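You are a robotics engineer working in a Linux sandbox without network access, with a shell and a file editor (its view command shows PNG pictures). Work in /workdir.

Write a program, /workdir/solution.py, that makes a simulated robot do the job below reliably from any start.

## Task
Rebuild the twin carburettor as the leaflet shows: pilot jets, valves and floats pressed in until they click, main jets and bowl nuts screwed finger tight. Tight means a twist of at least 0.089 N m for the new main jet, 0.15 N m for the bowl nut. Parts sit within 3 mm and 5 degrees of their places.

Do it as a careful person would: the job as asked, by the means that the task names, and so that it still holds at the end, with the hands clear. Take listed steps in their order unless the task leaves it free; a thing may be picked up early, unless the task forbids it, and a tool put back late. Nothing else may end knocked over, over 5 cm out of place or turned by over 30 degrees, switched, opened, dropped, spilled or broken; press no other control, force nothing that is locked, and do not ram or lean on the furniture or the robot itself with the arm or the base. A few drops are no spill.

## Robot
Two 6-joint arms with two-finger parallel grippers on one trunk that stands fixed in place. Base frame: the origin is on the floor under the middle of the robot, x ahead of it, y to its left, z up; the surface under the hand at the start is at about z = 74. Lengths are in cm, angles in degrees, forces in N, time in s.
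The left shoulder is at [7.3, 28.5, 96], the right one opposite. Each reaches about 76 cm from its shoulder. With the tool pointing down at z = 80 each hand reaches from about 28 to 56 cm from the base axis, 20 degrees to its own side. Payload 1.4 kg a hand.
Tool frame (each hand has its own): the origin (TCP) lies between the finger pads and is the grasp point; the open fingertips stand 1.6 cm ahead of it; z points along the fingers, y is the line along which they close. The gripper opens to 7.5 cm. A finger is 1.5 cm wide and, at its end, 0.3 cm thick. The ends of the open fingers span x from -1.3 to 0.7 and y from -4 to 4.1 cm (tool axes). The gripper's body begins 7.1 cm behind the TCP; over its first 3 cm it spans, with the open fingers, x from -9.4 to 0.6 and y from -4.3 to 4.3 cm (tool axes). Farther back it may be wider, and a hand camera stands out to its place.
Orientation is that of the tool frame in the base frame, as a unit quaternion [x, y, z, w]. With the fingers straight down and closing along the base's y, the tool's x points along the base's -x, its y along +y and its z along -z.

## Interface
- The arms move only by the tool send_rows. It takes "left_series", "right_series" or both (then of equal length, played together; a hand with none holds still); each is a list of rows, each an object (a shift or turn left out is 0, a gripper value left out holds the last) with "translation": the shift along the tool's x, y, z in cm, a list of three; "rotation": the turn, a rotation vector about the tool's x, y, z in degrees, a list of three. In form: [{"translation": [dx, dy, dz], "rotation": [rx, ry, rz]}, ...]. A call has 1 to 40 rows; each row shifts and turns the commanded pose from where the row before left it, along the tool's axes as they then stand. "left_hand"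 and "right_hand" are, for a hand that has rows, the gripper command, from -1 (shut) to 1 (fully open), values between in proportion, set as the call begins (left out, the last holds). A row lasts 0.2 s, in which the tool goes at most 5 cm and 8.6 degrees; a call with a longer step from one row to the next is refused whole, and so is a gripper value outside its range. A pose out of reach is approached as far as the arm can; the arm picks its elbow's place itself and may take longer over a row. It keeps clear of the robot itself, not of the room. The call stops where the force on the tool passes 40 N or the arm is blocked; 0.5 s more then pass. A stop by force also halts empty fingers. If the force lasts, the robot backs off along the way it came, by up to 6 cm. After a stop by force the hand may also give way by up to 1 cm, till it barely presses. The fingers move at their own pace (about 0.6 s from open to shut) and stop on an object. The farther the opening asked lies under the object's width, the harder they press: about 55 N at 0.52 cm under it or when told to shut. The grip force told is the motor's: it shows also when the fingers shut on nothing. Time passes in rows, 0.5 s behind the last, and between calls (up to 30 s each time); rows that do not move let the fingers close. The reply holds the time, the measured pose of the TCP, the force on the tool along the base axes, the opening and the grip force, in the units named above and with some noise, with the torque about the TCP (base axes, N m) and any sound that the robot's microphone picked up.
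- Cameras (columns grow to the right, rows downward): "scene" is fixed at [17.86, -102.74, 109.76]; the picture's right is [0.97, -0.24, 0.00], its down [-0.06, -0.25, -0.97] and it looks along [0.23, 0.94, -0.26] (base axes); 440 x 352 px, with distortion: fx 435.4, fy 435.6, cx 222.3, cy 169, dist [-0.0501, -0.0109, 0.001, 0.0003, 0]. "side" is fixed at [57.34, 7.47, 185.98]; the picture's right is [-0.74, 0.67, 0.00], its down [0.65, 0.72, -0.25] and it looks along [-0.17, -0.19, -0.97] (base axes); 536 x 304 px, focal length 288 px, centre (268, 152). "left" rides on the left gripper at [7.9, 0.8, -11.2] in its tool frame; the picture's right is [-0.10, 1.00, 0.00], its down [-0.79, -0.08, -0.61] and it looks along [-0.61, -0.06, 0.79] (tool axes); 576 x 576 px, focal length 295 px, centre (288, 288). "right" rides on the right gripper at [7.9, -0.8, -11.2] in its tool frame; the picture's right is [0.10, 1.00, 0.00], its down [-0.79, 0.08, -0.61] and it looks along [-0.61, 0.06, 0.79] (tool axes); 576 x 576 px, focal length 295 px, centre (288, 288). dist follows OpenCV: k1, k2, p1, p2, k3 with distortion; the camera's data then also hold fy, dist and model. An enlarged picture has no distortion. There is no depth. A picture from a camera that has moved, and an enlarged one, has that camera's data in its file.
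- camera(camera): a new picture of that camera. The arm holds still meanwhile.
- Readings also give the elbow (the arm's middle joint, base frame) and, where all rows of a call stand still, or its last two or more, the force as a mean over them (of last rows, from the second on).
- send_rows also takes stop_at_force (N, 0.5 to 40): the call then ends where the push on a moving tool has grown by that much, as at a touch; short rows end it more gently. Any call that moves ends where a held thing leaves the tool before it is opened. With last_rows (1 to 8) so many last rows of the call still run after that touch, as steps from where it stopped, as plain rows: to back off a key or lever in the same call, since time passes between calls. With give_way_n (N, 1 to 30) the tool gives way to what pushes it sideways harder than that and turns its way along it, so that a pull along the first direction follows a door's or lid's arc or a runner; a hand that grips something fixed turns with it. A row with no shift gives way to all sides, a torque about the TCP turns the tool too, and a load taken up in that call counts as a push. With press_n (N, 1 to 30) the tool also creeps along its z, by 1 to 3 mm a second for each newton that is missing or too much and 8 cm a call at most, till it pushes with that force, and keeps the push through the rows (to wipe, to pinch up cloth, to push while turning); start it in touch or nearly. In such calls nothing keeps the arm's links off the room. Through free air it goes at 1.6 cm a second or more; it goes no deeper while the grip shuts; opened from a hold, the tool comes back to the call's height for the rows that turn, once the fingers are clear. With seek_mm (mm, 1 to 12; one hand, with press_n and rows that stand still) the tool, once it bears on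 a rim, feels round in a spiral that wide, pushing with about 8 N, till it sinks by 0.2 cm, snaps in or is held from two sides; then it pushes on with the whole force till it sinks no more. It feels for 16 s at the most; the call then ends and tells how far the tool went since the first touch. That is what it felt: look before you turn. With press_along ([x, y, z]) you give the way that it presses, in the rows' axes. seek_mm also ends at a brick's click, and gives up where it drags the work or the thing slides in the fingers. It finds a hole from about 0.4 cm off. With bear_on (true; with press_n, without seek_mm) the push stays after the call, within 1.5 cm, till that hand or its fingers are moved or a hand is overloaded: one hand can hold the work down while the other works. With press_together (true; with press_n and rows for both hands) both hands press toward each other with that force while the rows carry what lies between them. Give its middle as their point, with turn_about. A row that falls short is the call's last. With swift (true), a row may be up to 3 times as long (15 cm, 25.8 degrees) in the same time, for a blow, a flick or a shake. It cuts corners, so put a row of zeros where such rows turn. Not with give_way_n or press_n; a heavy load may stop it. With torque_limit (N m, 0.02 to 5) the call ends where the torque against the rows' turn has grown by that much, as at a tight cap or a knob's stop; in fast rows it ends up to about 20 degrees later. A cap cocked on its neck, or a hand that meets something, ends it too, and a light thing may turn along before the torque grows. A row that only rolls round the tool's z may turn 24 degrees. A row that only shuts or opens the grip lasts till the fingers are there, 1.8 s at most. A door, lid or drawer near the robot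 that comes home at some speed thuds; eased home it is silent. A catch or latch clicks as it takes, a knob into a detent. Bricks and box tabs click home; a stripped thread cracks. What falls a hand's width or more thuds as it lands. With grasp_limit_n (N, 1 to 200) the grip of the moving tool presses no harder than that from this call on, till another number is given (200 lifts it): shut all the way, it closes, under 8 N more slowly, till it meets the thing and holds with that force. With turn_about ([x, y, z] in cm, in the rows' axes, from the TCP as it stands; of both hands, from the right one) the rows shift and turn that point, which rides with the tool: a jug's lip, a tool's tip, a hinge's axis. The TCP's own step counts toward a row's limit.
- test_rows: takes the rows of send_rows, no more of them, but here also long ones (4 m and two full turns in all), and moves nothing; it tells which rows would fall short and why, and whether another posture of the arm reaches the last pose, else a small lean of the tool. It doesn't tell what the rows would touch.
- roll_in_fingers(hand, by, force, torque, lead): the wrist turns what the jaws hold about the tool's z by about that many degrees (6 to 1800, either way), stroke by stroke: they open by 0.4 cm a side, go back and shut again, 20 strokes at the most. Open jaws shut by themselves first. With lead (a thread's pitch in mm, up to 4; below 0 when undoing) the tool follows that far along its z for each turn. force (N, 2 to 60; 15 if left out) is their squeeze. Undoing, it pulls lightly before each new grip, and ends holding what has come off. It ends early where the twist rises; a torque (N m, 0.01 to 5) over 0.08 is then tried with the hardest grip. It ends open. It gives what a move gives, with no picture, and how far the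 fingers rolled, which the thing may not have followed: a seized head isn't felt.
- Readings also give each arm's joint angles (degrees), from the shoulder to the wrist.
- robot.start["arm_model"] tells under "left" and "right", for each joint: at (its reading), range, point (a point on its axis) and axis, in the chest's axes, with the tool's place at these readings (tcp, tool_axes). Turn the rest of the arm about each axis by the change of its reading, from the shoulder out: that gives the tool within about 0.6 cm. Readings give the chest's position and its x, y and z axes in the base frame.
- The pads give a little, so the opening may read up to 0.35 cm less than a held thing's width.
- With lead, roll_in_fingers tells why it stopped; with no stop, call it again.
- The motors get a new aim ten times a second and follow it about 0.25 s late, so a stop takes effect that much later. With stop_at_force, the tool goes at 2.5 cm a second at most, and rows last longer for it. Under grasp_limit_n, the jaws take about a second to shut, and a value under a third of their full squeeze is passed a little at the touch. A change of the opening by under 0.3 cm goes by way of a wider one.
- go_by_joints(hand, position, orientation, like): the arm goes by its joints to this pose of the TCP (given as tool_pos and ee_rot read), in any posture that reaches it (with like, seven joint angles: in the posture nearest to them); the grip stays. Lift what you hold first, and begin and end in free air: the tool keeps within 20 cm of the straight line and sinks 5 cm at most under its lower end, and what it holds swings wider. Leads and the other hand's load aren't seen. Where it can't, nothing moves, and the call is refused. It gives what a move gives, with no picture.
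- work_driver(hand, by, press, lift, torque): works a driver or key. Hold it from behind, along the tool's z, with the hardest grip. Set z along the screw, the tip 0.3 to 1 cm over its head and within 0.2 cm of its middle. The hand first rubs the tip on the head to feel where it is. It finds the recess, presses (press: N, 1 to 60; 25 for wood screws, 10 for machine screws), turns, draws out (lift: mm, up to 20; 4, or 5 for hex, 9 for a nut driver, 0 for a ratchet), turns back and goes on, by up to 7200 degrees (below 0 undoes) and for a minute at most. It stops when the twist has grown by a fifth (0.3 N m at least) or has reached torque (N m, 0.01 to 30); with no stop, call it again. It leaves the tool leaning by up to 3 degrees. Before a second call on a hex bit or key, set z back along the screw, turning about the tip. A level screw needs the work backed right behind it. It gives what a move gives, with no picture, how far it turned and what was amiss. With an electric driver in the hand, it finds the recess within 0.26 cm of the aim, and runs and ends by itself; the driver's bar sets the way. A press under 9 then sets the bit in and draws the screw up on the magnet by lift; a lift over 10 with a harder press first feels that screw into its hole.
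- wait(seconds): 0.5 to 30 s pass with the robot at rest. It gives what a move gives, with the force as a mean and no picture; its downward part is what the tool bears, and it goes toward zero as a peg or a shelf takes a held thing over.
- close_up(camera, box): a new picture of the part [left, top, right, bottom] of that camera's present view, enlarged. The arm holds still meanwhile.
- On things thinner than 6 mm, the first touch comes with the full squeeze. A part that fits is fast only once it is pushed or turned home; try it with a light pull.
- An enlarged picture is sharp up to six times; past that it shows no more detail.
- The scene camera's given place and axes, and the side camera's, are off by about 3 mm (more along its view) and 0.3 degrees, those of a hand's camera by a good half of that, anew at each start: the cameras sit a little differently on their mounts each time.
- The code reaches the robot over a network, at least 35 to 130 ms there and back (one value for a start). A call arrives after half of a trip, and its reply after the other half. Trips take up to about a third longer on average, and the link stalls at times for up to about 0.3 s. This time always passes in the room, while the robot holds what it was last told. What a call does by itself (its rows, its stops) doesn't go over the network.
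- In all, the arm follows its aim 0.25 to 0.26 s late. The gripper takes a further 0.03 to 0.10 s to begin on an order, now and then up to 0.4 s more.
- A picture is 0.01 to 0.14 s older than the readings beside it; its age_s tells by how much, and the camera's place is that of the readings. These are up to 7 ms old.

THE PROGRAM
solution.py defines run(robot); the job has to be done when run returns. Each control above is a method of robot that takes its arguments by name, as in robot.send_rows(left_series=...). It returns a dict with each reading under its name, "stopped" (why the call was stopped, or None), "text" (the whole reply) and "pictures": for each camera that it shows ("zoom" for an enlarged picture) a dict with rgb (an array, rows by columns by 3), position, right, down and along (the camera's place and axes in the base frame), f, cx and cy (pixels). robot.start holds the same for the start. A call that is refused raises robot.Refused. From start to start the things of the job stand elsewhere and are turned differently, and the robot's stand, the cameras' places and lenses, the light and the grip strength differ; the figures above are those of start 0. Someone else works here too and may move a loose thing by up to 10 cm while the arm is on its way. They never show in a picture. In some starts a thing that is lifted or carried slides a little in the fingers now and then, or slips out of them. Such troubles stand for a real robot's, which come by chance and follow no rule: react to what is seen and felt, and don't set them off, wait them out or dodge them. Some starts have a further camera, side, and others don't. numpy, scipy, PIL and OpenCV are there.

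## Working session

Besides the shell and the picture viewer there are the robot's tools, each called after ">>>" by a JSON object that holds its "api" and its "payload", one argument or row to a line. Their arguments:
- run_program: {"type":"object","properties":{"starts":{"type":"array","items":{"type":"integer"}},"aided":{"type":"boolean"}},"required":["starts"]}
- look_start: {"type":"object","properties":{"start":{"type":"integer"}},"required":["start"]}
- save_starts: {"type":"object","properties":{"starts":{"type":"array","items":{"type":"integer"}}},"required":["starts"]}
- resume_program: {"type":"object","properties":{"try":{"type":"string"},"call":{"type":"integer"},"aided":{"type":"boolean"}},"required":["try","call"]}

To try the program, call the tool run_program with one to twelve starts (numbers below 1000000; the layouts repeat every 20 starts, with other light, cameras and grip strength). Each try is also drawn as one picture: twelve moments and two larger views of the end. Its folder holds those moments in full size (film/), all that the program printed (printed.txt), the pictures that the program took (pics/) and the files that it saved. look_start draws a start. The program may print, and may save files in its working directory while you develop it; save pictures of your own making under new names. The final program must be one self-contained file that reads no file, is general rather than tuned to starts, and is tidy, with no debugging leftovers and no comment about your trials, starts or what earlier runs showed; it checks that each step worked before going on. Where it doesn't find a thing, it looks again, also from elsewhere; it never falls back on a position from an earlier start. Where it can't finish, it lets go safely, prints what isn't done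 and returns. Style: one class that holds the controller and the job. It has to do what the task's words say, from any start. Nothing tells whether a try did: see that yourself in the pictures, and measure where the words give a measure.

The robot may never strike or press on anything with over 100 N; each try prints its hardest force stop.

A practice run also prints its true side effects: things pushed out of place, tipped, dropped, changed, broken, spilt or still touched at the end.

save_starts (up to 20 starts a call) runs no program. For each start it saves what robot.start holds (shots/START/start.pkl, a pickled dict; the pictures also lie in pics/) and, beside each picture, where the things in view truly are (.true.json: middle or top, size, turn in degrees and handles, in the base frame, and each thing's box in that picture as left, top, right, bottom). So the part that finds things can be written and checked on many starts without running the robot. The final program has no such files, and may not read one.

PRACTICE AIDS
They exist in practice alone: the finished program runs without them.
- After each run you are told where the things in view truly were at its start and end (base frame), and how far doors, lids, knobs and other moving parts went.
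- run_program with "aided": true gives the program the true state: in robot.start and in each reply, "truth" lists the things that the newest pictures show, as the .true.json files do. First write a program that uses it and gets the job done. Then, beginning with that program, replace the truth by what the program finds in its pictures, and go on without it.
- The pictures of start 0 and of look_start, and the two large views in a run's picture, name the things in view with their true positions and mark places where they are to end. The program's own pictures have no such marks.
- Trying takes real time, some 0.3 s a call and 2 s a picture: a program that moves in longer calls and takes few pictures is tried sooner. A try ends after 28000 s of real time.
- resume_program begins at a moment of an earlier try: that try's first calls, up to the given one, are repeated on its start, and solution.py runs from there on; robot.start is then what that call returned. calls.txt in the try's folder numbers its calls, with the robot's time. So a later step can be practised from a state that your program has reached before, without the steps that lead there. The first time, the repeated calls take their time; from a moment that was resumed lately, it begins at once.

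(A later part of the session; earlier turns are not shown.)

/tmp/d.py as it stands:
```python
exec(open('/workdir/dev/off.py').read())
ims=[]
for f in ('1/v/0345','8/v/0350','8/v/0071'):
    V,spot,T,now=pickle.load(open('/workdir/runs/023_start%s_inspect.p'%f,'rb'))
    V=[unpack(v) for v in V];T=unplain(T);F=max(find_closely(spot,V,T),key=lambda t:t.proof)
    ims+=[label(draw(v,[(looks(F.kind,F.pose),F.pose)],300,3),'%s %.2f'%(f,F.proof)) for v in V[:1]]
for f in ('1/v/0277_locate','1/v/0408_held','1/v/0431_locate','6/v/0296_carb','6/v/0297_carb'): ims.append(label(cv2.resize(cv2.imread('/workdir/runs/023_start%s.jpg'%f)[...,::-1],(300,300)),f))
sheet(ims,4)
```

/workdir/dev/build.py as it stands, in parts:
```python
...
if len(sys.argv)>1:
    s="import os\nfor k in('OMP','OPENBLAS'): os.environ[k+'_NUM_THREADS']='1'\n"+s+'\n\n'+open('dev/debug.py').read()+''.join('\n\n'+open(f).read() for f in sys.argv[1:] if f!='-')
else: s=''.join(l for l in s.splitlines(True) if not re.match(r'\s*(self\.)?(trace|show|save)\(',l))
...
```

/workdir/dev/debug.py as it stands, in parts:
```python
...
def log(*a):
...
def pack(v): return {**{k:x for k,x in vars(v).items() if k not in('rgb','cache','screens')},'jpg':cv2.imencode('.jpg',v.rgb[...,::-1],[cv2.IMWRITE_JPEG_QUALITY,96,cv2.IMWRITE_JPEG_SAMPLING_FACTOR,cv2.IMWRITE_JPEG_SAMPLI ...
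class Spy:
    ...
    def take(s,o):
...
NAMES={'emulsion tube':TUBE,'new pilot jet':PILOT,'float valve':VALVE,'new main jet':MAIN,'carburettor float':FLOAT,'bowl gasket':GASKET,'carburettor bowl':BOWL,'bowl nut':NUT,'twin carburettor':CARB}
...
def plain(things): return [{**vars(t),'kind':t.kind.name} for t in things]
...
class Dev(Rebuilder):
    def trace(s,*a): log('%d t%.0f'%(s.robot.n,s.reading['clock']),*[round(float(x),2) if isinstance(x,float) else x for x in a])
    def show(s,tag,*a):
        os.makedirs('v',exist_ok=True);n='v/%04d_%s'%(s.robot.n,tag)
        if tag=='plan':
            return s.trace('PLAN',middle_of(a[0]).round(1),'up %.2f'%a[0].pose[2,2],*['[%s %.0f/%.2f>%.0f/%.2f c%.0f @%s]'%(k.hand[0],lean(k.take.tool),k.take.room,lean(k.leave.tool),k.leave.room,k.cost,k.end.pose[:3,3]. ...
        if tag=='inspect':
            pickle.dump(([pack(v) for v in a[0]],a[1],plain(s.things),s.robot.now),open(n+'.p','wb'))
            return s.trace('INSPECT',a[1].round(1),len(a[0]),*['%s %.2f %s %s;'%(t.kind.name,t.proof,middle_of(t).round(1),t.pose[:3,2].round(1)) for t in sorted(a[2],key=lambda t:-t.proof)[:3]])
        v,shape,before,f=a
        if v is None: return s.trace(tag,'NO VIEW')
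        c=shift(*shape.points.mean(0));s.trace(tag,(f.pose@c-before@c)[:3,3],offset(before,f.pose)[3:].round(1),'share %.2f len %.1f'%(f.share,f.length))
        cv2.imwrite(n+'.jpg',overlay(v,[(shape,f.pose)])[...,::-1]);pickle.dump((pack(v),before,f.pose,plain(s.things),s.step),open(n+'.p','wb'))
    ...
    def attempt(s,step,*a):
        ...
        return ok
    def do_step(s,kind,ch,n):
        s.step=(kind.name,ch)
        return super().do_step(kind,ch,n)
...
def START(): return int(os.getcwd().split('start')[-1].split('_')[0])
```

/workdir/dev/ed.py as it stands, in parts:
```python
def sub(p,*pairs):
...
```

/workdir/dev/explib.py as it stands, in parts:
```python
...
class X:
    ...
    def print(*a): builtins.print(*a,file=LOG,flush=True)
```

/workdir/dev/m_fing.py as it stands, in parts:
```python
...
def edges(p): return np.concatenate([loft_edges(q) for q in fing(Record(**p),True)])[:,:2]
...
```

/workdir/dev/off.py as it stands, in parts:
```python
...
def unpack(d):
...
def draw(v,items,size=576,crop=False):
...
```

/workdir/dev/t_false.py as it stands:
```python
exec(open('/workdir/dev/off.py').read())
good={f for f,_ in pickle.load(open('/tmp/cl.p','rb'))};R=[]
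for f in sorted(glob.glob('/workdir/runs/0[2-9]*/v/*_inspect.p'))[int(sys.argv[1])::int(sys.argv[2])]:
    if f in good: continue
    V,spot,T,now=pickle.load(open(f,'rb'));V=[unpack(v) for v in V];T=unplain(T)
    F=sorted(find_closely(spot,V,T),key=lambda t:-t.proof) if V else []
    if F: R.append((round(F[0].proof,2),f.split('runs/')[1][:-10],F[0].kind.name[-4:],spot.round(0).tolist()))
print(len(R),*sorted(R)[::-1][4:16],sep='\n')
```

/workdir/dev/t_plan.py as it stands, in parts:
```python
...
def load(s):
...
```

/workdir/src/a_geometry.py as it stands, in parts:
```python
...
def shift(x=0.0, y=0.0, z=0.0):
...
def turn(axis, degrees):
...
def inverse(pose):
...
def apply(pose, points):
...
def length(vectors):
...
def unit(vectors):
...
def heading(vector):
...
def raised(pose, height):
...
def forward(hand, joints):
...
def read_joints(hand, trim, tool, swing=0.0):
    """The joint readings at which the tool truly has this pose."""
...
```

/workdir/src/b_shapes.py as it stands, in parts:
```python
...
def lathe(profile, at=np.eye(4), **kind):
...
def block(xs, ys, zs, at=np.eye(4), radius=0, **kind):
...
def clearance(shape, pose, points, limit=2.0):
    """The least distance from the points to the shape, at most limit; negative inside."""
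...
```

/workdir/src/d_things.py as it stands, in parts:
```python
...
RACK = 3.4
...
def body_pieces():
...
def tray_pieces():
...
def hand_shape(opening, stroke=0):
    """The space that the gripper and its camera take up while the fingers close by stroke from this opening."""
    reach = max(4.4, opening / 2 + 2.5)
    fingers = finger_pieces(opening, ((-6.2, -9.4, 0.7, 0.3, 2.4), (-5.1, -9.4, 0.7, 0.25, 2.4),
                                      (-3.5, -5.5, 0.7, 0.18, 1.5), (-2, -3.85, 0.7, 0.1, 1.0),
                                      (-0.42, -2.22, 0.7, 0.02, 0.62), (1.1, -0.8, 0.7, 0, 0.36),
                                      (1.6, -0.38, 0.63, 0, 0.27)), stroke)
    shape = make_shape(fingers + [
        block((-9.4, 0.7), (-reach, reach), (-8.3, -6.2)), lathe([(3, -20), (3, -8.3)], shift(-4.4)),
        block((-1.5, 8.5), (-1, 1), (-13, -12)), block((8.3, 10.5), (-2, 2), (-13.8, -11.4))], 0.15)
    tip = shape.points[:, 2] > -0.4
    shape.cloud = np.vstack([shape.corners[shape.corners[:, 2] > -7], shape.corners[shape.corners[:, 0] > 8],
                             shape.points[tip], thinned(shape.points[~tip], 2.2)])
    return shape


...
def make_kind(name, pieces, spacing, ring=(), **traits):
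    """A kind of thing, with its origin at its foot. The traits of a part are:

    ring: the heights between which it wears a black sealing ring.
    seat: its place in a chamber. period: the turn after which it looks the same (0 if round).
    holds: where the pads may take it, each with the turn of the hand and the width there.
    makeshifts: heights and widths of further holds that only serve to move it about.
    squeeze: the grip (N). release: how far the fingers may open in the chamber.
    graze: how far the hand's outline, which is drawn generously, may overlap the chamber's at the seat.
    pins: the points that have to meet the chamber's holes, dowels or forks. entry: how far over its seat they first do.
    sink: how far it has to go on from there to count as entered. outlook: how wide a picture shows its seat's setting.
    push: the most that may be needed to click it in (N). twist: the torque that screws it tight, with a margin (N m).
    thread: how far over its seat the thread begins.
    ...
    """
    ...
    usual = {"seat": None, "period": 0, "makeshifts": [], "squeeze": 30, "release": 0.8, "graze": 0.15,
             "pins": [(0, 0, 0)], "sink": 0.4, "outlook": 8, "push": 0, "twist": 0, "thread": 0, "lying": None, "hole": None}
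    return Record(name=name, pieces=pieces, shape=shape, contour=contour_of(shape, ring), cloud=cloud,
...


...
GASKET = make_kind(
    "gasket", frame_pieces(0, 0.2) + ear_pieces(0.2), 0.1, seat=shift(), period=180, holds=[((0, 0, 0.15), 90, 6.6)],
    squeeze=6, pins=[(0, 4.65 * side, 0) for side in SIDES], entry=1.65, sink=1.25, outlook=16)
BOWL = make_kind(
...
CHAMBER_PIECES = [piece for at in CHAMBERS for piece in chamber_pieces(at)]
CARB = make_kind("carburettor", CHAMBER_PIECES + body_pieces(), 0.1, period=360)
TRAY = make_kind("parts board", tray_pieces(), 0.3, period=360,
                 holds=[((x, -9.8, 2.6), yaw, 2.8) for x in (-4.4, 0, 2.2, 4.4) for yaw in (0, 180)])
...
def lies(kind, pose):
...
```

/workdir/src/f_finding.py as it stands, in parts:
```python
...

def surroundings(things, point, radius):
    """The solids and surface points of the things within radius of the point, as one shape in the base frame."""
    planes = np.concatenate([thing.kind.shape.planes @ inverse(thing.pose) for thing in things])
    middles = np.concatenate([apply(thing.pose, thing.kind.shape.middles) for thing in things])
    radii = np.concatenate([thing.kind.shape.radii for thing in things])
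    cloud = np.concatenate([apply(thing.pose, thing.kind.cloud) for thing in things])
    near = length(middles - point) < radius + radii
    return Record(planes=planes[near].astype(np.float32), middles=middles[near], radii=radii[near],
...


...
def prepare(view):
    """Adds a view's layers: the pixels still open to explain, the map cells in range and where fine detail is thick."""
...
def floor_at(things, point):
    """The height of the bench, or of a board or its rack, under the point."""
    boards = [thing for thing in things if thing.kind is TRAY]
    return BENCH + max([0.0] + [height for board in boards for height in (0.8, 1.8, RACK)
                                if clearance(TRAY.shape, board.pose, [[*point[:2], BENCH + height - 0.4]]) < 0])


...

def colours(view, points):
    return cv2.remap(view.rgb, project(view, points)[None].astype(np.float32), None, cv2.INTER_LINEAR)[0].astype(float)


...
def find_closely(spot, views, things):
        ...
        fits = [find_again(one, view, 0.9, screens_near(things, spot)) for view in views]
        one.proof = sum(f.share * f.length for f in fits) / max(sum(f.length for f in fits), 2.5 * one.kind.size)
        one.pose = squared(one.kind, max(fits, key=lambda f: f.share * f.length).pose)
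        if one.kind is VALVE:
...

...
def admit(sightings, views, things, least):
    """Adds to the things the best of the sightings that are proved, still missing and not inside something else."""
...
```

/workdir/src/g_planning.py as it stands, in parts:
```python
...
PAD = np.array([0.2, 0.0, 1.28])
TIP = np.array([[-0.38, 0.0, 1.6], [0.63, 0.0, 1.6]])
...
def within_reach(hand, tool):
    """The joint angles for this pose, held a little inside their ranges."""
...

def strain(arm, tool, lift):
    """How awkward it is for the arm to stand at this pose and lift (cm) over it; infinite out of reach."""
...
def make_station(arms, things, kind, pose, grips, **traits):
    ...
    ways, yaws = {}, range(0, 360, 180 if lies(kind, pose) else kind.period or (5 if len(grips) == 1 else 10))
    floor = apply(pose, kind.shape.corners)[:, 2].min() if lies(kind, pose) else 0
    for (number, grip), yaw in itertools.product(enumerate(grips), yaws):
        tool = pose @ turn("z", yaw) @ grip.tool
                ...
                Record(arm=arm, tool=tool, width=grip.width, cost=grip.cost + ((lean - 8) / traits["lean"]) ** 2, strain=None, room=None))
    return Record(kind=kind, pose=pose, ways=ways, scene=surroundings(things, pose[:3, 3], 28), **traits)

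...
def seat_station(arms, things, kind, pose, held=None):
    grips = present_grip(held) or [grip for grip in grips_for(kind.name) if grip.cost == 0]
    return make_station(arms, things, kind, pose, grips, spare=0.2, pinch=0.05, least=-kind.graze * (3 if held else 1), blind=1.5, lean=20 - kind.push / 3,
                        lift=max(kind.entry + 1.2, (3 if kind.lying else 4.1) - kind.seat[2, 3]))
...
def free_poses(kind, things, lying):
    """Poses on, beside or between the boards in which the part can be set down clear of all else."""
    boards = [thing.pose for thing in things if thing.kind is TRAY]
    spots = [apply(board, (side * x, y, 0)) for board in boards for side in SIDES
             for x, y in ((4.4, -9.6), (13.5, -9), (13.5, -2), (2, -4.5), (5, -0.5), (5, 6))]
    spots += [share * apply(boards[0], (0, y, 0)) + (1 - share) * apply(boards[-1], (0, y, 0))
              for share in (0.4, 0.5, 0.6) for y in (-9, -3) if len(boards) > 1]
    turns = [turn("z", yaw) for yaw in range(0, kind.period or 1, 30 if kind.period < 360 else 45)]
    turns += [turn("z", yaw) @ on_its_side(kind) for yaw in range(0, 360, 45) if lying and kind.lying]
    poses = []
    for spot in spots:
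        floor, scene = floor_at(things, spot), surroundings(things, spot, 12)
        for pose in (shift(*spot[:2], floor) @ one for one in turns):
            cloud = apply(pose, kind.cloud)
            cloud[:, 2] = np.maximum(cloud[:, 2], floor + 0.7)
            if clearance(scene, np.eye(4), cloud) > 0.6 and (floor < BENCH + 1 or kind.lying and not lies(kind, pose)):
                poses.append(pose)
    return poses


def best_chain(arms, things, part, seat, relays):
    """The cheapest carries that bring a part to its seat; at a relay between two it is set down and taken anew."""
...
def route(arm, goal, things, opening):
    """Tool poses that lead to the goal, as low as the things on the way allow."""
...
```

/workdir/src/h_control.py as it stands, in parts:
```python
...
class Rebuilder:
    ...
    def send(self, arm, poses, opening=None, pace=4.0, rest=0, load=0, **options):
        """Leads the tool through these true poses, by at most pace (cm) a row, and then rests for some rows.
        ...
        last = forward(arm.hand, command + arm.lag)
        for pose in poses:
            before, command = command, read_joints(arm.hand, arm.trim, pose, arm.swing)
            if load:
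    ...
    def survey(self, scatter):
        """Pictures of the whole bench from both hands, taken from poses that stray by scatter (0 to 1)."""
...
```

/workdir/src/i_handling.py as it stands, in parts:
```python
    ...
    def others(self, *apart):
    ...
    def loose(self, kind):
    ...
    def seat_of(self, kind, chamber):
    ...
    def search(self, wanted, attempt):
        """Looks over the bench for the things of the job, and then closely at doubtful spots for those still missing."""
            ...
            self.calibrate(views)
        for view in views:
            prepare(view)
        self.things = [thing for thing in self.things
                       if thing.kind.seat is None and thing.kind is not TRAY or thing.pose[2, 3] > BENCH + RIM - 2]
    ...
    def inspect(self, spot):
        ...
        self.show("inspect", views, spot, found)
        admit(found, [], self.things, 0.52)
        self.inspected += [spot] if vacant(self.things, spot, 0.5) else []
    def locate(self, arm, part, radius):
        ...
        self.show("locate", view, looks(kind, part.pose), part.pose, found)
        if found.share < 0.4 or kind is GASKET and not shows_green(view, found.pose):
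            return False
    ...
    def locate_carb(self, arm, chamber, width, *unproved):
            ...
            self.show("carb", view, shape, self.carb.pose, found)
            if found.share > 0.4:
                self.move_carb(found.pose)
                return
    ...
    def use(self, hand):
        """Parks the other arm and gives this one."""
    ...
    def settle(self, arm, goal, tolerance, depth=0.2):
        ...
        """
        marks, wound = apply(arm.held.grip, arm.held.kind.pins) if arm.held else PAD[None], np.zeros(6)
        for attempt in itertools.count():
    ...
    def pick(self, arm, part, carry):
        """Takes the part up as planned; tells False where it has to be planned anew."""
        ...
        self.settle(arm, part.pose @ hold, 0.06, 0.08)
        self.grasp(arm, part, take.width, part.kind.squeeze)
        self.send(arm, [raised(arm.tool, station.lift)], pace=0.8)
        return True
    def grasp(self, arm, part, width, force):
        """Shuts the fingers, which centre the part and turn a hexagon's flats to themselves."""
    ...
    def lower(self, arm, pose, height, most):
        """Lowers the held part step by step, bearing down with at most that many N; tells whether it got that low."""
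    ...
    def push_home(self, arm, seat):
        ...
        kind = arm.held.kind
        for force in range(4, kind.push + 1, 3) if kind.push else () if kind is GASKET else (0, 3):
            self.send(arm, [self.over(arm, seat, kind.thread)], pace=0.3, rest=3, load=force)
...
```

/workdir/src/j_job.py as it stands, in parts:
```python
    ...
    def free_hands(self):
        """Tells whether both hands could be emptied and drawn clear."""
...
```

View /workdir/pics/m.jpg

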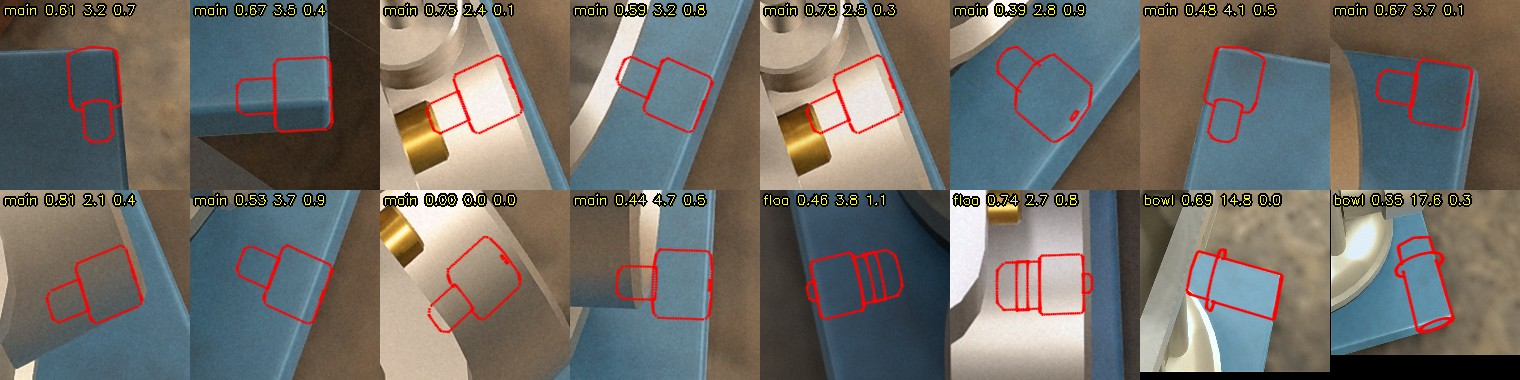

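```bash
cd /workdir; grep -h "SETBACK" runs/0[2]*/log.txt | sed 's/^[0-9]* t[0-9]* //;s/[0-9.]\+/N/g' | cut -c1-110 | sort | uniq -c | sort -rn | head -40; for f in runs/02[2-7]*/log.txt; do grep -H -B4 -E "# .*(left the|no longer|slipp|leaves)" $f | sed 's/runs.//;s/.log.txt//;s/  */ /g' | cut -c1-150; done
```

```text
     13 SETBACK the float valve is not where it was
      8 SETBACK no float valve is to be seen
      6 SETBACK stopped in row N (right hand): the force on the tool passed its limit at N N (the readings are from af
      4 SETBACK the fingers missed the pilot jet
      4 SETBACK stopped in row N (right hand): the held thing left the tool; the commanded pose is now the measured on
      4 SETBACK stopped in row N (right hand): the arm was blocked (hand on something outside); the commanded pose is 
      3 SETBACK there is no place for the gasket
      3 SETBACK the gasket is not seen in its place
      3 SETBACK the float valve lies awkwardly in the fingers
      3 SETBACK the float valve is not seen in the hand
      3 SETBACK the float valve does not sit in its place
      3 SETBACK the fingers missed the float valve
      3 SETBACK stopped in row N (left hand): the force on the tool passed its limit at N N (the readings are from aft
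      3 SETBACK something holds the hand up
      3 SETBACK no bowl nut is to be seen
      3 SETBACK no bowl nut can be brought to its seat
      2 SETBACK the float valve is not seen in its place
      2 SETBACK the float valve did not stay where it was put
      2 SETBACK the float is not where it was
      2 SETBACK the fingers missed the bowl nut
      2 SETBACK the emulsion tube is not seen between the fingers
      2 SETBACK stopped in row N (right hand): the arm was blocked (forearm on something outside); the commanded pose 
      2 SETBACK no hand has room to turn the bowl nut
      1 SETBACK the gasket does not go in
      1 SETBACK the float valve does not go in
      1 SETBACK the fingers missed the main jet
      1 SETBACK the emulsion tube is not where it was
      1 SETBACK the emulsion tube does not sit in its place
      1 SETBACK the carburettor is not where it was
      1 SETBACK the bowl nut is not seen on its thread
      1 SETBACK the bowl nut does not sit in its place
      1 SETBACK stopped in row N (right hand): the arm was blocked; the commanded pose is now the measured one
      1 SETBACK stopped in row N (right hand): the arm was blocked (arm near the robot's body); the commanded pose is 
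      1 SETBACK stopped in row N (left hand): the held thing left the tool; the commanded pose is now the measured one
      1 SETBACK a board was in the way of the pilot jet
023_start19-683 t1150 shut 0.76 47.2 [0.01 0. 1.41]
023_start19- # 685 send_rows stopped in row 18 (right hand): the torque grew by the amount asked; the commanded pose is now the measured one []
023_start19-686 t1158 tighten 85.03 0.08 0.76
023_start19-687 t1159 tighten 88.03 0.12 0.76
023_start19: # 688 send_rows stopped in row 3 (right hand): the held thing left the tool; the commanded pose is now the measured one []
023_start5-952 t1357 locate [-0.12 -0.03 0.08] [-0.4 -0.1 0.9] share 0.76 len 37.3
023_start5-958 t1362 locate [0.02 0. 0. ] [-0.1 -0.1 -0.1] share 0.78 len 36.8
023_start5-960 t1364 shut 1.6 27.5 [-0.04 0. 3.45]
023_start5-961 t1365 bring 2.42 0.27 [ 20. 45. -32. 67. 3. -17.]
023_start5: # 962 send_rows stopped in row 9 (right hand): the held thing left the tool; the commanded pose is now the measured one ['heard: thud']
026_start15-634 t1040 locate [-0.01 -0.09 0.04] [-0. 0.1 -0.1] share 0.84 len 74.0
026_start15-637 t1042 settled 3 [-0.01 -0.01 -0.02]
026_start15-638 t1044 shut 6.54 7.2 [-0. -0.01 0.17]
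026_start15-639 t1046 bring 3.72 0.1 [-40. 48. -28. 54. 13. -41.]
026_start15: # 640 send_rows stopped in row 5 (left hand): the held thing left the tool; the commanded pose is now the measured one ['heard: thud']
026_start6-890 t1363 locate [0.01 0.04 0.04] [ 0. -0.2 0.2] share 0.78 len 37.4
026_start6-894 t1366 settled 4 [-0.06 0. -0.05]
026_start6-895 t1368 shut 1.6 27.3 [0.06 0. 3.5 ]
026_start6-896 t1370 bring 2.87 0.2 [ 26. 48. -34. 46. 2. -3.]
026_start6: # 897 send_rows stopped in row 3 (right hand): the held thing left the tool; the commanded pose is now the measured one []
027_start24-825 t1376 locate [ 0.06 -0.03 0. ] [-0. 0. -0.1] share 0.82 len 74.0
027_start24-830 t1380 settled 5 [-0.05 0.07 -0.14]
027_start24-831 t1382 shut 6.54 6.8 [ 0. -0.05 0.29]
027_start24-832 t1384 bring 4.84 -0.03 [ 36. 25. 10. 47. 5. -29.]
027_start24: # 833 send_rows stopped in row 11 (right hand): the held thing left the tool; the commanded pose is now the measured one ['heard: thud']
```

```bash
cd /workdir; grep -n "===== float valve" runs/027_start37/log.txt | head -3; dev/lg 027 37 175 400 135 | grep -vE "settled|rose| carb " | awk '/===== float valve 0 0/{p=1} p' | head -70
```

```text
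108:180 t302 ===== float valve 0 0
145:227 t383 ===== float valve 1 0
206:315 t622 ===== float valve 1 1
180 t302 ===== float valve 0 0
180 t302 PLAN [33.3 27.8 74.9] up 1.00 [l 25/1.10>25/.04 c15 @[56.7 6.6 84.2]]
183 t331 locate [.09 . .12] [-.1 -.4 -. ] share .73 len 17.2
192 t338 locate [ .04 -.02 . ] [ . . -.] share .74 len 18.2
198 t343 shut .86 26.3 [-.01 -. 1.53]
199 t344 bring 11.94 .05 [-25. 57. -43. 51. 2. -3.]
201 t350 held [-.09 .02 -.12] [ .2 -. . ] share .62 len 14.7
201 t350 bring 14.34 .0 [-25. 57. -44. 52. 2. -3.]
207 t355 hover [-.06 -.05] h 1.01 tilt .2 F [-.1, .1, .4] Tz -.02 op .86
208 t356 lower 0 [.01 .01] h .86 tilt .4 F [.4, -.7, .0] Tz .01 op .86
209 t360 press 4 [-.11 -.04] h .42 tilt .4 F [-1.24, .58, 5.43] Tz .0 op .86
210 t362 press 7 [-.17 .02] h .30 tilt .1 F [-.38, .45, 9.5] Tz .03 op .86
211 t365 press 10 [-.2 .03] h .22 tilt .4 F [-.99, .09, 11.35] Tz .03 op .86
 # 212 send_rows None ['heard: snap']
212 t367 press 13 [-.3 .04] h -.24 tilt 1.0 F [-.62, .43, 12.67] Tz .01 op .86
219 t378 out of sight
222 t380 locate [-.08 .29 .21] [-.3 -.9 . ] share .53 len 14.4
222 t380 SEATED? [-.18 .24 .21 -.33 -.89 . ]
225 t383 locate [-.16 -.02 .12] [ .3 -1. -. ] share .63 len 11.0
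225 t383 SEATED? [-.14 -.08 .12 .28 -.95 -. ]
227 t383 locate [-.06 -.04 .03] [-.6 -.2 . ] share .71 len 17.0
227 t383 SEATED? [-.05 -.05 .03 -.62 -.18 . ]
227 t383 DONE float valve 0 cpu 78 [([57.2, 8.2, 85.0], 3), ([32.6, -25.8, 74.5], 90)]
227 t383 ===== float valve 1 0
227 t383 PLAN [ 31.1 -26.5 74.5] up .01 [r 9/.29>10/.24 c4 @[37.7 -8.5 74.5]] [r 50/.12>-40/.87 c13 @[ 35.9 -17.6 77.4]] [r 25/1.01>25/
230 t422 locate [ .03 .07 -. ] [-.6 -.2 . ] share .74 len 10.8
231 t422 board [ .38 .1 -.01] [ . -. -.1] share .66 len 73.8
235 t425 locate [ .01 -.01 -.02] [ .1 .3 -. ] share .80 len 10.3
238 t428 shut .84 40.5 [.04 . 1.56]
239 t430 bring 2.77 .15 [34. 38. 17. 27. -6. 34.]
241 t433 held [ .11 -. -.05] [-.1 -.7 . ] share .78 len 9.3
241 t433 bring 2.41 .22 [34. 38. 17. 28. -5. 34.]
245 t438 lower 0 [-.04 -.13] h .17 tilt .3 F [-.8, -.6, -.5] Tz .02 op .84
246 t439 lower 0 [-.03 -.05] h -.03 tilt .5 F [.0, -.7, 3.8] Tz .01 op .84
247 t440 lower 0 [-.03 -.03] h -.06 tilt .1 F [-1.4, -.8, 4.6] Tz .01 op .84
248 t442 lower 1.7 [-.04 -.04] h -.14 tilt .0 F [-.4, -.6, 8.8] Tz .0 op .84
252 t446 locate [ .01 -.08 .11] [-.2 -1.4 . ] share .70 len 10.8
252 t446 PLAN [36.8 -8.6 74.6] up .02 [r 49/.19>-40/.88 c12 @[ 36.3 -17.4 77.4]] [r 25/1.03>25/.04 c16 @[52.7 -3.6 84.1]]
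254 t480 locate [ .02 .27 -.32] [-.1 -1. -. ] share .45 len 7.7
255 t480 board [-.05 .38 -.1 ] [.1 . .1] share .81 len 79.2
255 t480 PLAN [36.8 -8.3 74.3] up .04 [r 33/-.09>-55/.60 c20 @[ 36.2 -17.1 77.4]] [r 25/1.13>25/.04 c16 @[52.7 -3.6 84.1]]
257 t512 locate [ .06 -.16 .25] [-.1 1.9 . ] share .63 len 9.1
258 t512 board [ .12 -.16 .02] [ . . -.] share .72 len 78.3
267 t519 locate [-.06 .02 -.01] [ .2 -. -. ] share .69 len 8.6
270 t522 shut .86 32.0 [.07 . 1.46]
271 t524 bring 11.34 .53 [ 55. 42. 37. 18. -55. -81.]
273 t532 held [-.04 .04 -.06] [-.2 -.4 . ] share .81 len 10.6
273 t532 bring 10.41 .56 [ 55. 42. 37. 18. -55. -81.]
275 t534 lower 0 [ .07 -.15] h .05 tilt .2 F [-.3, .5, .1] Tz -.01 op .86
276 t536 lower 0 [-. .21] h -.17 tilt .5 F [.4, .3, -.3] Tz .03 op .86
277 t537 lower 0 [-.16 -.06] h -.21 tilt 1.0 F [-.5, -.4, 2.8] Tz -.03 op .86
278 t540 lower 1.7 [-.18 -.19] h -.35 tilt 1.6 F [.5, .3, 3.9] Tz .03 op .86
282 t544 locate [-.01 -.18 .04] [ .5 -2.8 -. ] share .78 len 15.2
282 t544 PLAN [ 36.5 -17.2 78.1] up 1.00 [r 25/.96>25/.04 c16 @[52.7 -3.6 84.1]]
285 t580 locate [ .13 -.38 .15] [.1 .5 . ] share .73 len 17.8
291 t584 locate [ .01 .05 -. ] [. . .] share .68 len 18.6
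294 t587 shut .86 30.5 [-.03 . 1.5 ]
295 t589 bring 13.2 .05 [ 32. 58. -46. 63. -20. 51.]
297 t594 held [ .14 -.06 .17] [-.7 -1. . ] share .68 len 13.6
297 t594 bring 18.31 -.02 [ 32. 57. -45. 62. -19. 51.]
 # 302 send_rows stopped in row 2 (right hand): the arm was blocked (hand on something outside); the commanded pose is now the measured
302 t598 SETBACK stopped in row 2 (right hand): the arm was blocked (hand on something outside); the commanded pose is now the measured
305 t602 held [-.02 . .02] [-.5 .4 . ] share .66 len 13.8
308 t613 lower 0 [-.04 -.11] h .20 tilt .2 F [-.3, .3, .2] Tz -.01 op .86
309 t614 lower 0 [.05 .01] h -.01 tilt .2 F [-1.1, -.6, 3.2] Tz .02 op .86
310 t616 lower 0 [.03 .04] h -.05 tilt .2 F [-2.0, -1.1, 5.0] Tz -.02 op .86
311 t617 lower 1.7 [.04 .09] h -.13 tilt .2 F [-2.1, -1.0, 10.5] Tz .03 op .86
315 t622 locate [.02 .03 .01] [-.4 .6 . ] share .68 len 17.4
315 t622 ===== float valve 1 1
315 t622 PLAN [ 36.7 -17. 78.3] up 1.00 [l 30/1.15>30/-.01 c23 @[53.1 -3.4 84.2]]
```

```bash
cd /workdir; dev/lg 027 37 297 303 200;  dev/lg 027 37 316 520 125 | grep -E "SETBACK|held|bring|PLAN|press|hover|snap" | head -40;  rm -f pics/m.jpg; ls runs/027_start37/v | grep -E "^0(29[7-9]|30[0-5]).*\.p"; python - <<'E'
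import pickle,numpy as np
np.set_printoptions(precision=2,suppress=True,linewidth=200)
for f in pickle.load(open('/workdir/runs/027_start37/fr.p','rb')):
    if 296<=f[0]<=304: print(f[0],f[1],f[2],(f[2]-f[3]),f[4],f[5])
E
```

```text
297 t594 held [ .14 -.06 .17] [-.7 -1. . ] share .68 len 13.6
297 t594 bring 18.31 -.02 [ 32. 57. -45. 62. -19. 51.]
298 t594 carb [.48 .21 .13] [-.1 .1 .1] share .74 len 114.8
 # 302 send_rows stopped in row 2 (right hand): the arm was blocked (hand on something outside); the commanded pose is now the measured one []
302 t598 SETBACK stopped in row 2 (right hand): the arm was blocked (hand on something outside); the commanded pose is now the measured one
333 t676 bring 17.71 -.01 [-37. 58. -43. 47. 8. -13.]
335 t680 held [-.1 .03 .13] [ .8 -.4 . ] share .64 len 14.6
335 t680 SETBACK the float valve lies awkwardly in the fingers
338 t684 held [-.01 . .01] [ . -.1 -. ] share .61 len 14.6
404 t799 PLAN [ 36.6 -17.5 78.3] up 1.00 [r 25/1.14>25/.04 c20 @[52.7 -3.7 84.1]]
420 t844 held [.05 .06 .04] [-1.2 -.1 . ] share .65 len 14.4
420 t844 bring 18.59 -.02 [ 26. 57. -44. 60. 19. -44.]
422 t849 held [-. -.01 .01] [ .1 . -. ] share .68 len 14.4
422 t849 bring 17.64 -.02 [ 26. 56. -43. 60. 19. -44.]
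426 t852 SETBACK something holds the hand up
429 t856 held [ . . -.] [-.1 .1 . ] share .35 len 14.4
430 t856 held [1.79 .45 .07] [-1.3 .7 . ] share .21 len 17.7
430 t856 SETBACK the float valve is not seen in the hand
441 t875 PLAN [ 41.1 -20.2 75.7] up 1.00 [r 30/1.11>30/-.01 c27 @[53.3 -3.5 84.4]]
454 t920 bring 19.41 .02 [ 33. 55. -40. 57. -24. 51.]
456 t925 held [-.16 .04 .05] [-1.6 -.1 -. ] share .69 len 15.7
456 t925 bring 23.09 -.02 [ 25. 57. -44. 59. 25. -50.]
458 t928 held [ .01 .01 -. ] [.6 . . ] share .66 len 15.5
458 t928 SETBACK the float valve lies awkwardly in the fingers
461 t932 held [ . . -.] [-. .1 . ] share .65 len 15.4
472 t952 PLAN [ 36.1 -17.5 78.3] up 1.00 [r 30/1.12>30/-.01 c27 @[53.3 -3.5 84.4]]
483 t991 held [ .02 .03 -.01] [-.2 -.2 -. ] share .65 len 15.4
483 t991 SETBACK the float valve lies awkwardly in the fingers
0297_held.p
0298_carb.p
0305_held.p
296 right [ 35.14  62.85 -65.33  71.93 -20.81  50.78] [ 0.2   3.37 -7.1   3.88  0.11 -0.29] 22 [-3.2, -2.3, -1.2]
299 right [ 34.6   68.7  -76.24  76.85 -19.48  50.76] [-0.04  5.33 -8.41  6.06  0.42 -0.09] 2 [-7.5, -5.4, 3.5]
300 right [ 34.38  69.8  -76.24  78.14 -19.26  51.16] [ -0.24   8.1  -14.6    9.01   0.64  -0.2 ] 3 [-18.8, -12.3, 0.9]
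301 right [ 34.17  69.77 -76.24  78.13 -19.04  50.71] [ -0.37   7.99 -15.85   8.94   0.73  -0.45] 1 [-21.0, -15.0, 1.2]
302 right [ 34.64  62.95 -61.06  69.04 -19.98  51.28] [0. 0. 0. 0. 0. 0.] 2 [3.5, 1.9, 0.5]
303 right [ 34.64  62.94 -61.05  69.04 -19.98  51.28] [ 0.11 -0.76  0.88 -0.09  0.33 -0.08] 9 [4.5, 2.8, 0.2]
304 right [ 34.67  69.54 -69.88  79.51 -19.93  51.19] [ 0.12  3.28 -4.36  5.92  0.18  0.32] 5 [-0.3, -1.6, 2.0]
```

```bash
cd /workdir; ls runs/027_start37/film; rm -f pics/m.jpg; python - <<'E'
exec(open('/workdir/dev/off.py').read())
d=pickle.load(open('runs/027_start37/v/0298_carb.p','rb'));v=unpack(d[0])
ims=[draw(v,[],500)]
for f in ['shots/17/pics/000_scene.png']+sorted(glob.glob('runs/027_start37/film/*'))[8:9]:
    a=cv2.imread(f)[...,::-1];print(a.shape);ims.append(cv2.resize(a,(int(a.shape[1]*500/a.shape[0]),500)))
cv2.imwrite('pics/m.jpg',np.hstack(ims)[...,::-1])
for t in d[3]:
    if t['kind'] in('leaflet','carburettor','parts board'): print(t['kind'],t['pose'][:3,3],heading(t['pose'][:3,0]))
print(apply(v.tool,PAD))
E
```

```text
00_0s.png
01_37s.png
02_72s.png
03_132s.png
04_168s.png
05_215s.png
06_272s.png
07_350s.png
08_480s.png
09_610s.png
10_772s.png
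11_991s.png
(352, 440, 3)
(400, 640, 3)
carburettor [53.08  2.15 74.11] -111.23638405307415
parts board [47.31 27.86 74.09] -92.24025686737974
parts board [ 45.75 -22.    73.94] -92.24178847225669
leaflet [65.05 12.15 74.35] -2.005360926428006
[52.61 -3.64 89.26]
```

View /workdir/pics/m.jpg

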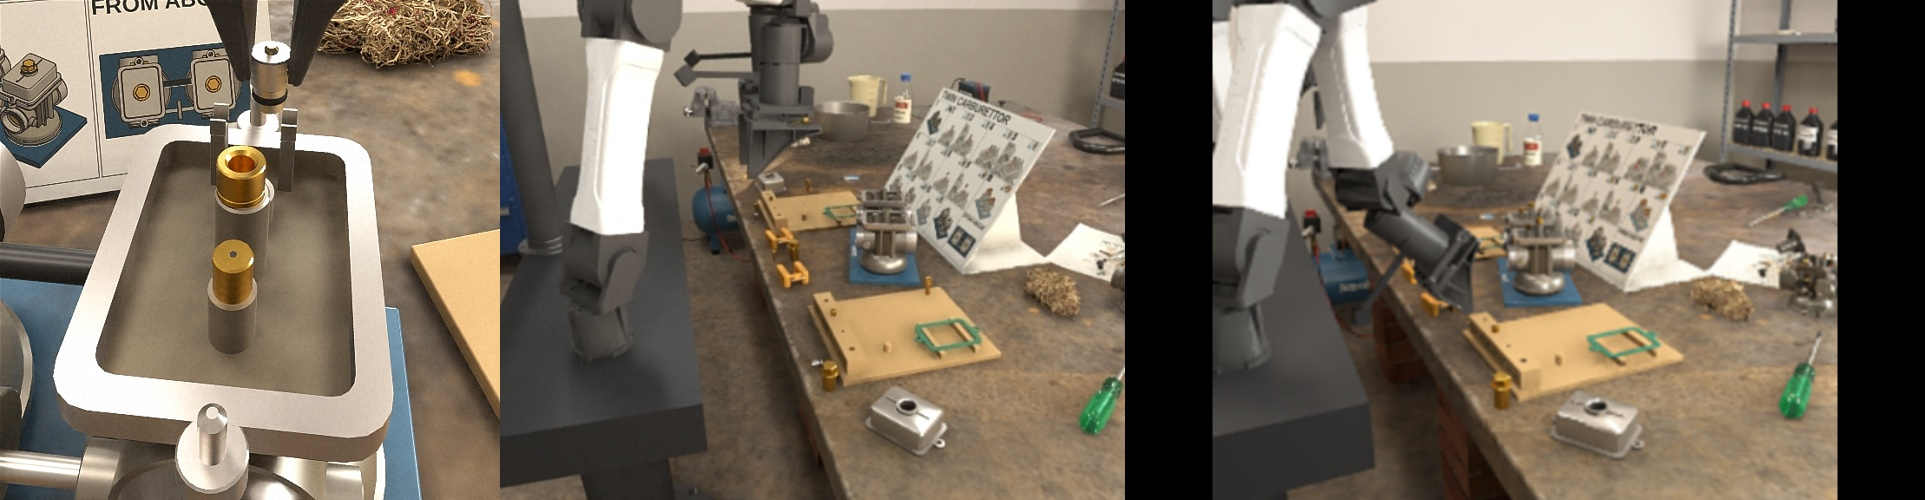

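```bash
cd /workdir; rm -rf src_027; cp -r src src_027; python - <<'E'
exec(open('dev/ed.py').read())
sub('src/f_finding.py',
('''def surroundings(things, point, radius):
    """The solids and surface points of the things within radius of the point, as one shape in the base frame."""
    planes = np.concatenate([thing.kind.shape.planes @ inverse(thing.pose) for thing in things])
    middles = np.concatenate([apply(thing.pose, thing.kind.shape.middles) for thing in things])
    radii = np.concatenate([thing.kind.shape.radii for thing in things])
    cloud = np.concatenate([apply(thing.pose, thing.kind.cloud) for thing in things])
''','''def surroundings(things, point, radius, berth=0.0):
    """The solids and surface points of the things within radius of the point, as one shape in the base frame.

    Loose parts, which are easily knocked over, are grown by berth.
    """
    def placed(thing):
        kind, grown = thing.kind, berth * (thing.kind.seat is not None and thing.chamber is None)
        return ((kind.shape.planes - [0, 0, 0, grown]) @ inverse(thing.pose), apply(thing.pose, kind.shape.middles),
                kind.shape.radii + grown, apply(thing.pose, kind.cloud + grown * unit(kind.cloud - kind.middle)))

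    planes, middles, radii, cloud = map(np.concatenate, zip(*map(placed, things)))
'''),
('''    """The height of the bench, or of a board or its rack, under the point."""
    boards = [thing for thing in things if thing.kind is TRAY]
    return BENCH + max([0.0] + [height for board in boards for height in (0.8, 1.8, RACK)
                                if clearance(TRAY.shape, board.pose, [[*point[:2], BENCH + height - 0.4]]) < 0])
''','''    """The height of the bench, a board, its rack or the carburettor's base plate under the point."""
    return BENCH + max([0.0] + [height for thing in things for height in thing.kind.floors
                                if clearance(thing.kind.shape, thing.pose, [[*point[:2], BENCH + height - 0.4]]) < 0])
'''),
('''def colours(view, points):''','''def proved(kind, found):
    """Whether a fit has enough of the thing's outline on edges."""
    return found.share * min(1.0, found.length / (2 * kind.size)) > 0.4


def colours(view, points):'''),
('''        one.proof = sum(f.share * f.length for f in fits) / max(sum(f.length for f in fits), 2.5 * one.kind.size)
''','''        apart = length(apply(fits[0].pose, one.kind.middle) - apply(fits[-1].pose, one.kind.middle))
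        one.proof = (sum(f.share * f.length for f in fits) / max(sum(f.length for f in fits), 4 * one.kind.size)
                     - 0.2 * np.clip(apart - 0.4, 0, 0.5))
'''))
sub('src/d_things.py',
('''block((-9.4, 0.7), (-reach, reach), (-8.3, -6.2)), lathe([(3, -20), (3, -8.3)], shift(-4.4)),
        block((-1.5, 8.5), (-1, 1), (-13, -12)), block((8.3, 10.5), (-2, 2), (-13.8, -11.4))], 0.15)''',
'''block((-9.7, 0.9), (-reach, reach), (-8.5, -6.0)), lathe([(3.3, -20), (3.3, -8.3)], shift(-4.4)),
        block((-1.5, 8.5), (-1.2, 1.2), (-13.2, -11.8)), block((8.3, 10.7), (-2.3, 2.3), (-14, -11.4))], 0.15)'''),
('reach = max(4.4, opening / 2 + 2.5)','reach = max(4.7, opening / 2 + 2.7)'),
('''"lying": None, "hole": None}''','''"lying": None, "hole": None,
             "floors": ()}'''),
('body_pieces(), 0.1, period=360)','body_pieces(), 0.1, period=360, floors=(1.2,))'),
('tray_pieces(), 0.3, period=360,','tray_pieces(), 0.3, period=360, floors=(0.8, 1.8, RACK),'),
('entry=1.65, sink=1.25','entry=1.65, sink=0.9'))
sub('src/g_planning.py',
('''def strain(arm, tool, lift):''','''def marks_of(arm):
    """The points (tool axes) by which the hand is aimed: the pins of the part that it holds, or else the pads."""
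    return apply(arm.held.grip, arm.held.kind.pins) if arm.held else PAD[None]


def eased(arm, tool):
    """The pose, leant outward about the hand's marks as far as it takes to keep the elbow off its full stretch."""
    pivot = shift(*apply(tool, marks_of(arm).mean(0))) @ turn("z", heading(tool[:3, 3] - ARM_BASE[arm.hand]))
    poses = (pivot @ turn("y", -degrees) @ inverse(pivot) @ tool for degrees in np.arange(0, 8, 0.2))
    return next((pose for pose in poses if read_joints(arm.hand, arm.trim, pose)[2] > math.radians(-56)), tool)


def strain(arm, tool, lift):'''),
('''    floor = apply(pose, kind.shape.corners)[:, 2].min() if lies(kind, pose) else 0
''','''    floor = floor_at(things, apply(pose, kind.middle))
'''),
('scene=surroundings(things, pose[:3, 3], 28)','scene=surroundings(things, pose[:3, 3], 28, 0.3)'),
('least=-kind.graze * (3 if held else 1)','least=-3 * kind.graze - 0.07 if held else -kind.graze'),
('''    poses = []
    for spot in spots:
        floor, scene = floor_at(things, spot), surroundings(things, spot, 12)
        for pose in (shift(*spot[:2], floor) @ one for one in turns):
            cloud = apply(pose, kind.cloud)
            cloud[:, 2] = np.maximum(cloud[:, 2], floor + 0.7)
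            if clearance(scene, np.eye(4), cloud) > 0.6 and (floor < BENCH + 1 or kind.lying and not lies(kind, pose)):
                poses.append(pose)
    return poses
''','''    poses = [board @ shift(5, 5.8, 1.8) for board in boards if kind is GASKET]
    for spot in spots:
        floor = floor_at(things, spot)
        poses += [shift(*spot[:2], floor) @ one for one in turns if floor < BENCH + 1 or kind.lying and not lies(kind, one)]
    return [pose for pose in poses if clear(apply(pose, kind.cloud))]
'''),
('''clear of all else."""
    boards =''','''clear of all else."""
    def clear(cloud):
        return clearance(scene, np.eye(4), np.maximum(cloud, cloud.min(0) + 0.7 * UP)) > 0.6

    scene = surroundings(things, BENCH * UP, 120)
    boards ='''))
sub('src/h_control.py',
('''        for pose in poses:
            before, command = command, read_joints(arm.hand, arm.trim, pose, arm.swing)''','''        for pose in poses:
            before, command = command, read_joints(arm.hand, arm.trim, eased(arm, pose), arm.swing)'''))
sub('src/i_handling.py',
('if found.share < 0.4 or kind is GASKET','if not proved(kind, found) or kind is GASKET'),
('''            if found.share > 0.4:
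                part.grip''','''            if proved(kind, found):
                part.grip'''),
('marks, wound = apply(arm.held.grip, arm.held.kind.pins) if arm.held else PAD[None], np.zeros(6)','marks, wound = marks_of(arm), np.zeros(6)'),
('''        self.grasp(arm, part, take.width, part.kind.squeeze)
''','''        if part.kind.lying and arm.opening > take.width + 0.45:
            self.send(arm, [], take.width + 0.1, rest=1)
        self.grasp(arm, part, take.width, part.kind.squeeze)
'''),
('''        for force in range(4, kind.push + 1, 3) if kind.push else () if kind is GASKET else (0, 3):''','''        if kind is GASKET:
            self.lower(arm, seat, 0.4, 1)
        for force in range(4, kind.push + 1, 3) if kind.push else () if kind is GASKET else (0, 3):'''))
E
sed -i 's/\[::-1\]\[4:16\]/[::-1][3:11]/' dev/t_false.py
(python dev/t_close2.py now & python dev/t_false.py 0 2; wait) 2>&1 | sed 's/np.float64//'; cat dev/t_plan.py
```

```text
now 0:tube 0.69/0.42 1:alve 0.73/0.34 2: jet 0.63/0.37 3:alve 0.71/0.26 4:tube 0.71/0.37 5:alve 0.65/0.25 6:alve 0.71/0.29 7:alve 0.71/0.28 8:alve 0.73/0.30 9:alve 0.71/0.29 10:alve 0.73/0.30 11:alve 0.71/0.27 12: jet 0.68/0.41 13: jet 0.67/0.42 14:alve 0.75/0.26 15:alve 0.78/0.26 16:alve 0.76/0.29 17:alve 0.77/0.28 18:alve 0.71/0.40 19:alve 0.71/0.29 20:tube 0.72/0.37 21:tube 0.71/0.43 22:tube 0.69/0.36 23: nut 0.68/0.35 24: nut 0.67/0.32 25: nut 0.68/0.33 26: nut 0.68/0.33 27:alve 0.68/0.28 28: jet 0.62/0.40 29:alve 0.67/0.32 30:alve 0.66/0.33 31:alve 0.68/0.36 32:alve 0.77/0.31 83.280542237
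137
((0.72), '026_start15/v/0706', ' nut', [29.0, -44.0, 75.0])
((0.72), '026_start10/v/1028', ' nut', [37.0, -22.0, 76.0])
((0.71), '023_start19/v/0358', ' nut', [47.0, -50.0, 76.0])
((0.69), '026_start15/v/1151', ' nut', [30.0, -46.0, 75.0])
((0.68), '023_start19/v/0748', ' nut', [47.0, -50.0, 76.0])
((0.52), '022_start5/v/0559', ' jet', [40.0, -25.0, 75.0])
((0.5), '022_start5/v/1303', ' jet', [24.0, -36.0, 75.0])
((0.47), '022_start5/v/1094', ' jet', [34.0, -28.0, 75.0])
exec(open('/workdir/dev/off.py').read())
KN={k.name:k for k in LEAFLET_ORDER+(CARB,TRAY,LEAFLET,STAND)}
lean=lambda t:math.degrees(math.atan2(-t[2,0],-t[2,2]))
def load(s):
    T,A=pickle.load(open('/workdir/dev/found/all%d.p'%s,'rb'));return [Record(kind=KN[n],pose=p,chamber=None) for n,p in T],[Record(hand=h,trim=t,mishaps=[],held=None) for h,t in A.items()]
def dry(things,arms,tag):
    carb=things[1];o='%s:'%tag;t0=time.time()
    for kind in LEAFLET_ORDER:
        seats=[carb.pose@c@kind.seat for c in CHAMBERS];P=[t for t in things if t.kind is kind]
        C=[[best_chain(arms,[t for t in things if t is not p],p,st,0) for st in seats] for p in P]
        if C[0][0].cost+C[1][1].cost>C[1][0].cost+C[0][1].cost: P=P[::-1]
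        o+=' '+kind.name.split()[-1 if kind is not PILOT and kind is not MAIN else 0][0].upper()
        for ch in(0,1):
            c=best_chain(arms,[t for t in things if t is not P[ch]],P[ch],seats[ch],3);o+='%.0f'%c.cost
            if len(c.carries)>1 or c.cost>24 or lies(kind,P[ch].pose): o+='['+' '.join('%s%.0f/%.2f>%.0f/%.2f@%.1f'%(k.hand[0],lean(k.take.tool),k.take.room,lean(k.leave.tool),k.leave.room,k.end.pose[2,3]-74) for k in c.carries)+']'
            o+=','*(1-ch);P[ch].pose=seats[ch];P[ch].chamber=ch
    print(o,'%.0fs'%(time.time()-t0),flush=True)
if __name__=='__main__':
    for s in map(int,sys.argv[1:]): dry(*load(s),s)
```

```bash
cd /workdir; python - <<'E'
exec(open('dev/ed.py').read())
sub('src/g_planning.py',('''    floor = floor_at(things, apply(pose, kind.middle))
''','''    floor = apply(pose, kind.cloud)[:, 2].min() if lies(kind, pose) else floor_at(things, pose[:3, 3])
'''))
sub('src/i_handling.py',('admit(found, [], self.things, 0.52)','admit(found, [], self.things, 0.56)'),
('''            self.send(arm, [], take.width + 0.1, rest=1)
''','''            self.send(arm, [], take.width + 0.1, rest=1)
        if part.kind is GASKET and (short := apply(hold, TIP)[:, 2].min()) > -0.05:
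            self.send(arm, [raised(part.pose @ hold, -0.1 - short)], pace=0.2, rest=2, load=1.5)
            self.trace("tips down", short, self.reading[arm.hand + "_contact_force"])
'''),
('''        for view in views:
            prepare(view)
''','''        self.show("survey", views)
        for view in views:
            prepare(view)
'''))
sub('dev/debug.py',('''        if tag=='inspect':''','''        if tag=='survey':
            if s.carb: pickle.dump(([pack(v) for v in a[0]],plain(s.things),list(s.robot.truth.values()),getattr(s,'drops',[])),open(n+'.p','wb'))
            return
        if tag=='inspect':'''),
('''    def do_step(s,kind,ch,n):''','''    def survey(s,x):
        s.robot.truth={};return super().survey(x)
    def do_step(s,kind,ch,n):'''))
E
cat > dev/x_drop.py <<'E'
import traceback
MAXFAILS=30
def drop(s,part,ch):
    kind=part.kind;s.step=(kind.name,ch)
    carry=best_chain(s.arms.values(),s.others(part),part,s.seat_of(kind,ch),1).carries[0];arm=s.use(carry.hand)
    if not s.pick(arm,part,carry): return
    R=route(arm,raised(carry.leave.tool,carry.end.lift),s.others(part),arm.opening);k=int(len(R)*s.rnd.uniform(.15,.8))
    s.send(arm,R[:k]);s.send(arm,R[k:k+2],part.width+1);arm.held=None;s.things=s.others(part)
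    s.drops.append((kind.name,apply(arm.tool,PAD)));log('DROP',s.drops[-1])
    s.send(arm,[forward(arm.hand,within_reach(arm.hand,raised(arm.tool,5)))])
def run(robot):
    s=Dev(Spy(robot));s.done=[];s.drops=[];s.rnd=np.random.default_rng(START());s.step=('x',0)
    try:
        s.inspect=lambda spot:None
        s.search(FLOAT,0)
        for ch in(0,1):
            for kind in(FLOAT,GASKET,BOWL,NUT):
                P=[p for p in s.loose(kind) if not getattr(p,'was',0)]
                if P: s.attempt(drop,s,min(P,key=lambda p:length((p.pose-s.seat_of(kind,ch))[:3,3])+(ch*2-1)*p.pose[1,3]),ch) or s.free_hands()
            s.search(FLOAT,0)
            log('TRUTH',[(t['name'][-5:],t['centre'],t['tilt']) for t in s.robot.truth.values() if NAMES.get(t['name']) in (FLOAT,GASKET,BOWL,NUT)] if 0 else [(t['name'][-5:],t['centre'],t['tilt']) for t in s.robot.truth.values() if t['name'][-4:] in ('loat','sket','bowl',' nut')])
        for ch in(0,1):
            s.step=('gasket',ch)
            if s.loose(GASKET): log('GASKET',s.attempt(s.install,GASKET,ch) or (s.free_hands(),))
    except Exception: log('CRASH',traceback.format_exc())
    s.trace('END',len(s.done),'cpu',time.process_time(),'mem',resource.getrusage(0).ru_maxrss//1024)
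E
python dev/build.py dev/x_drop.py; python dev/lint.py
```

```text
2156 lines
unused __getattr__
unused from_truth
unused restore
unused yaw_of
```

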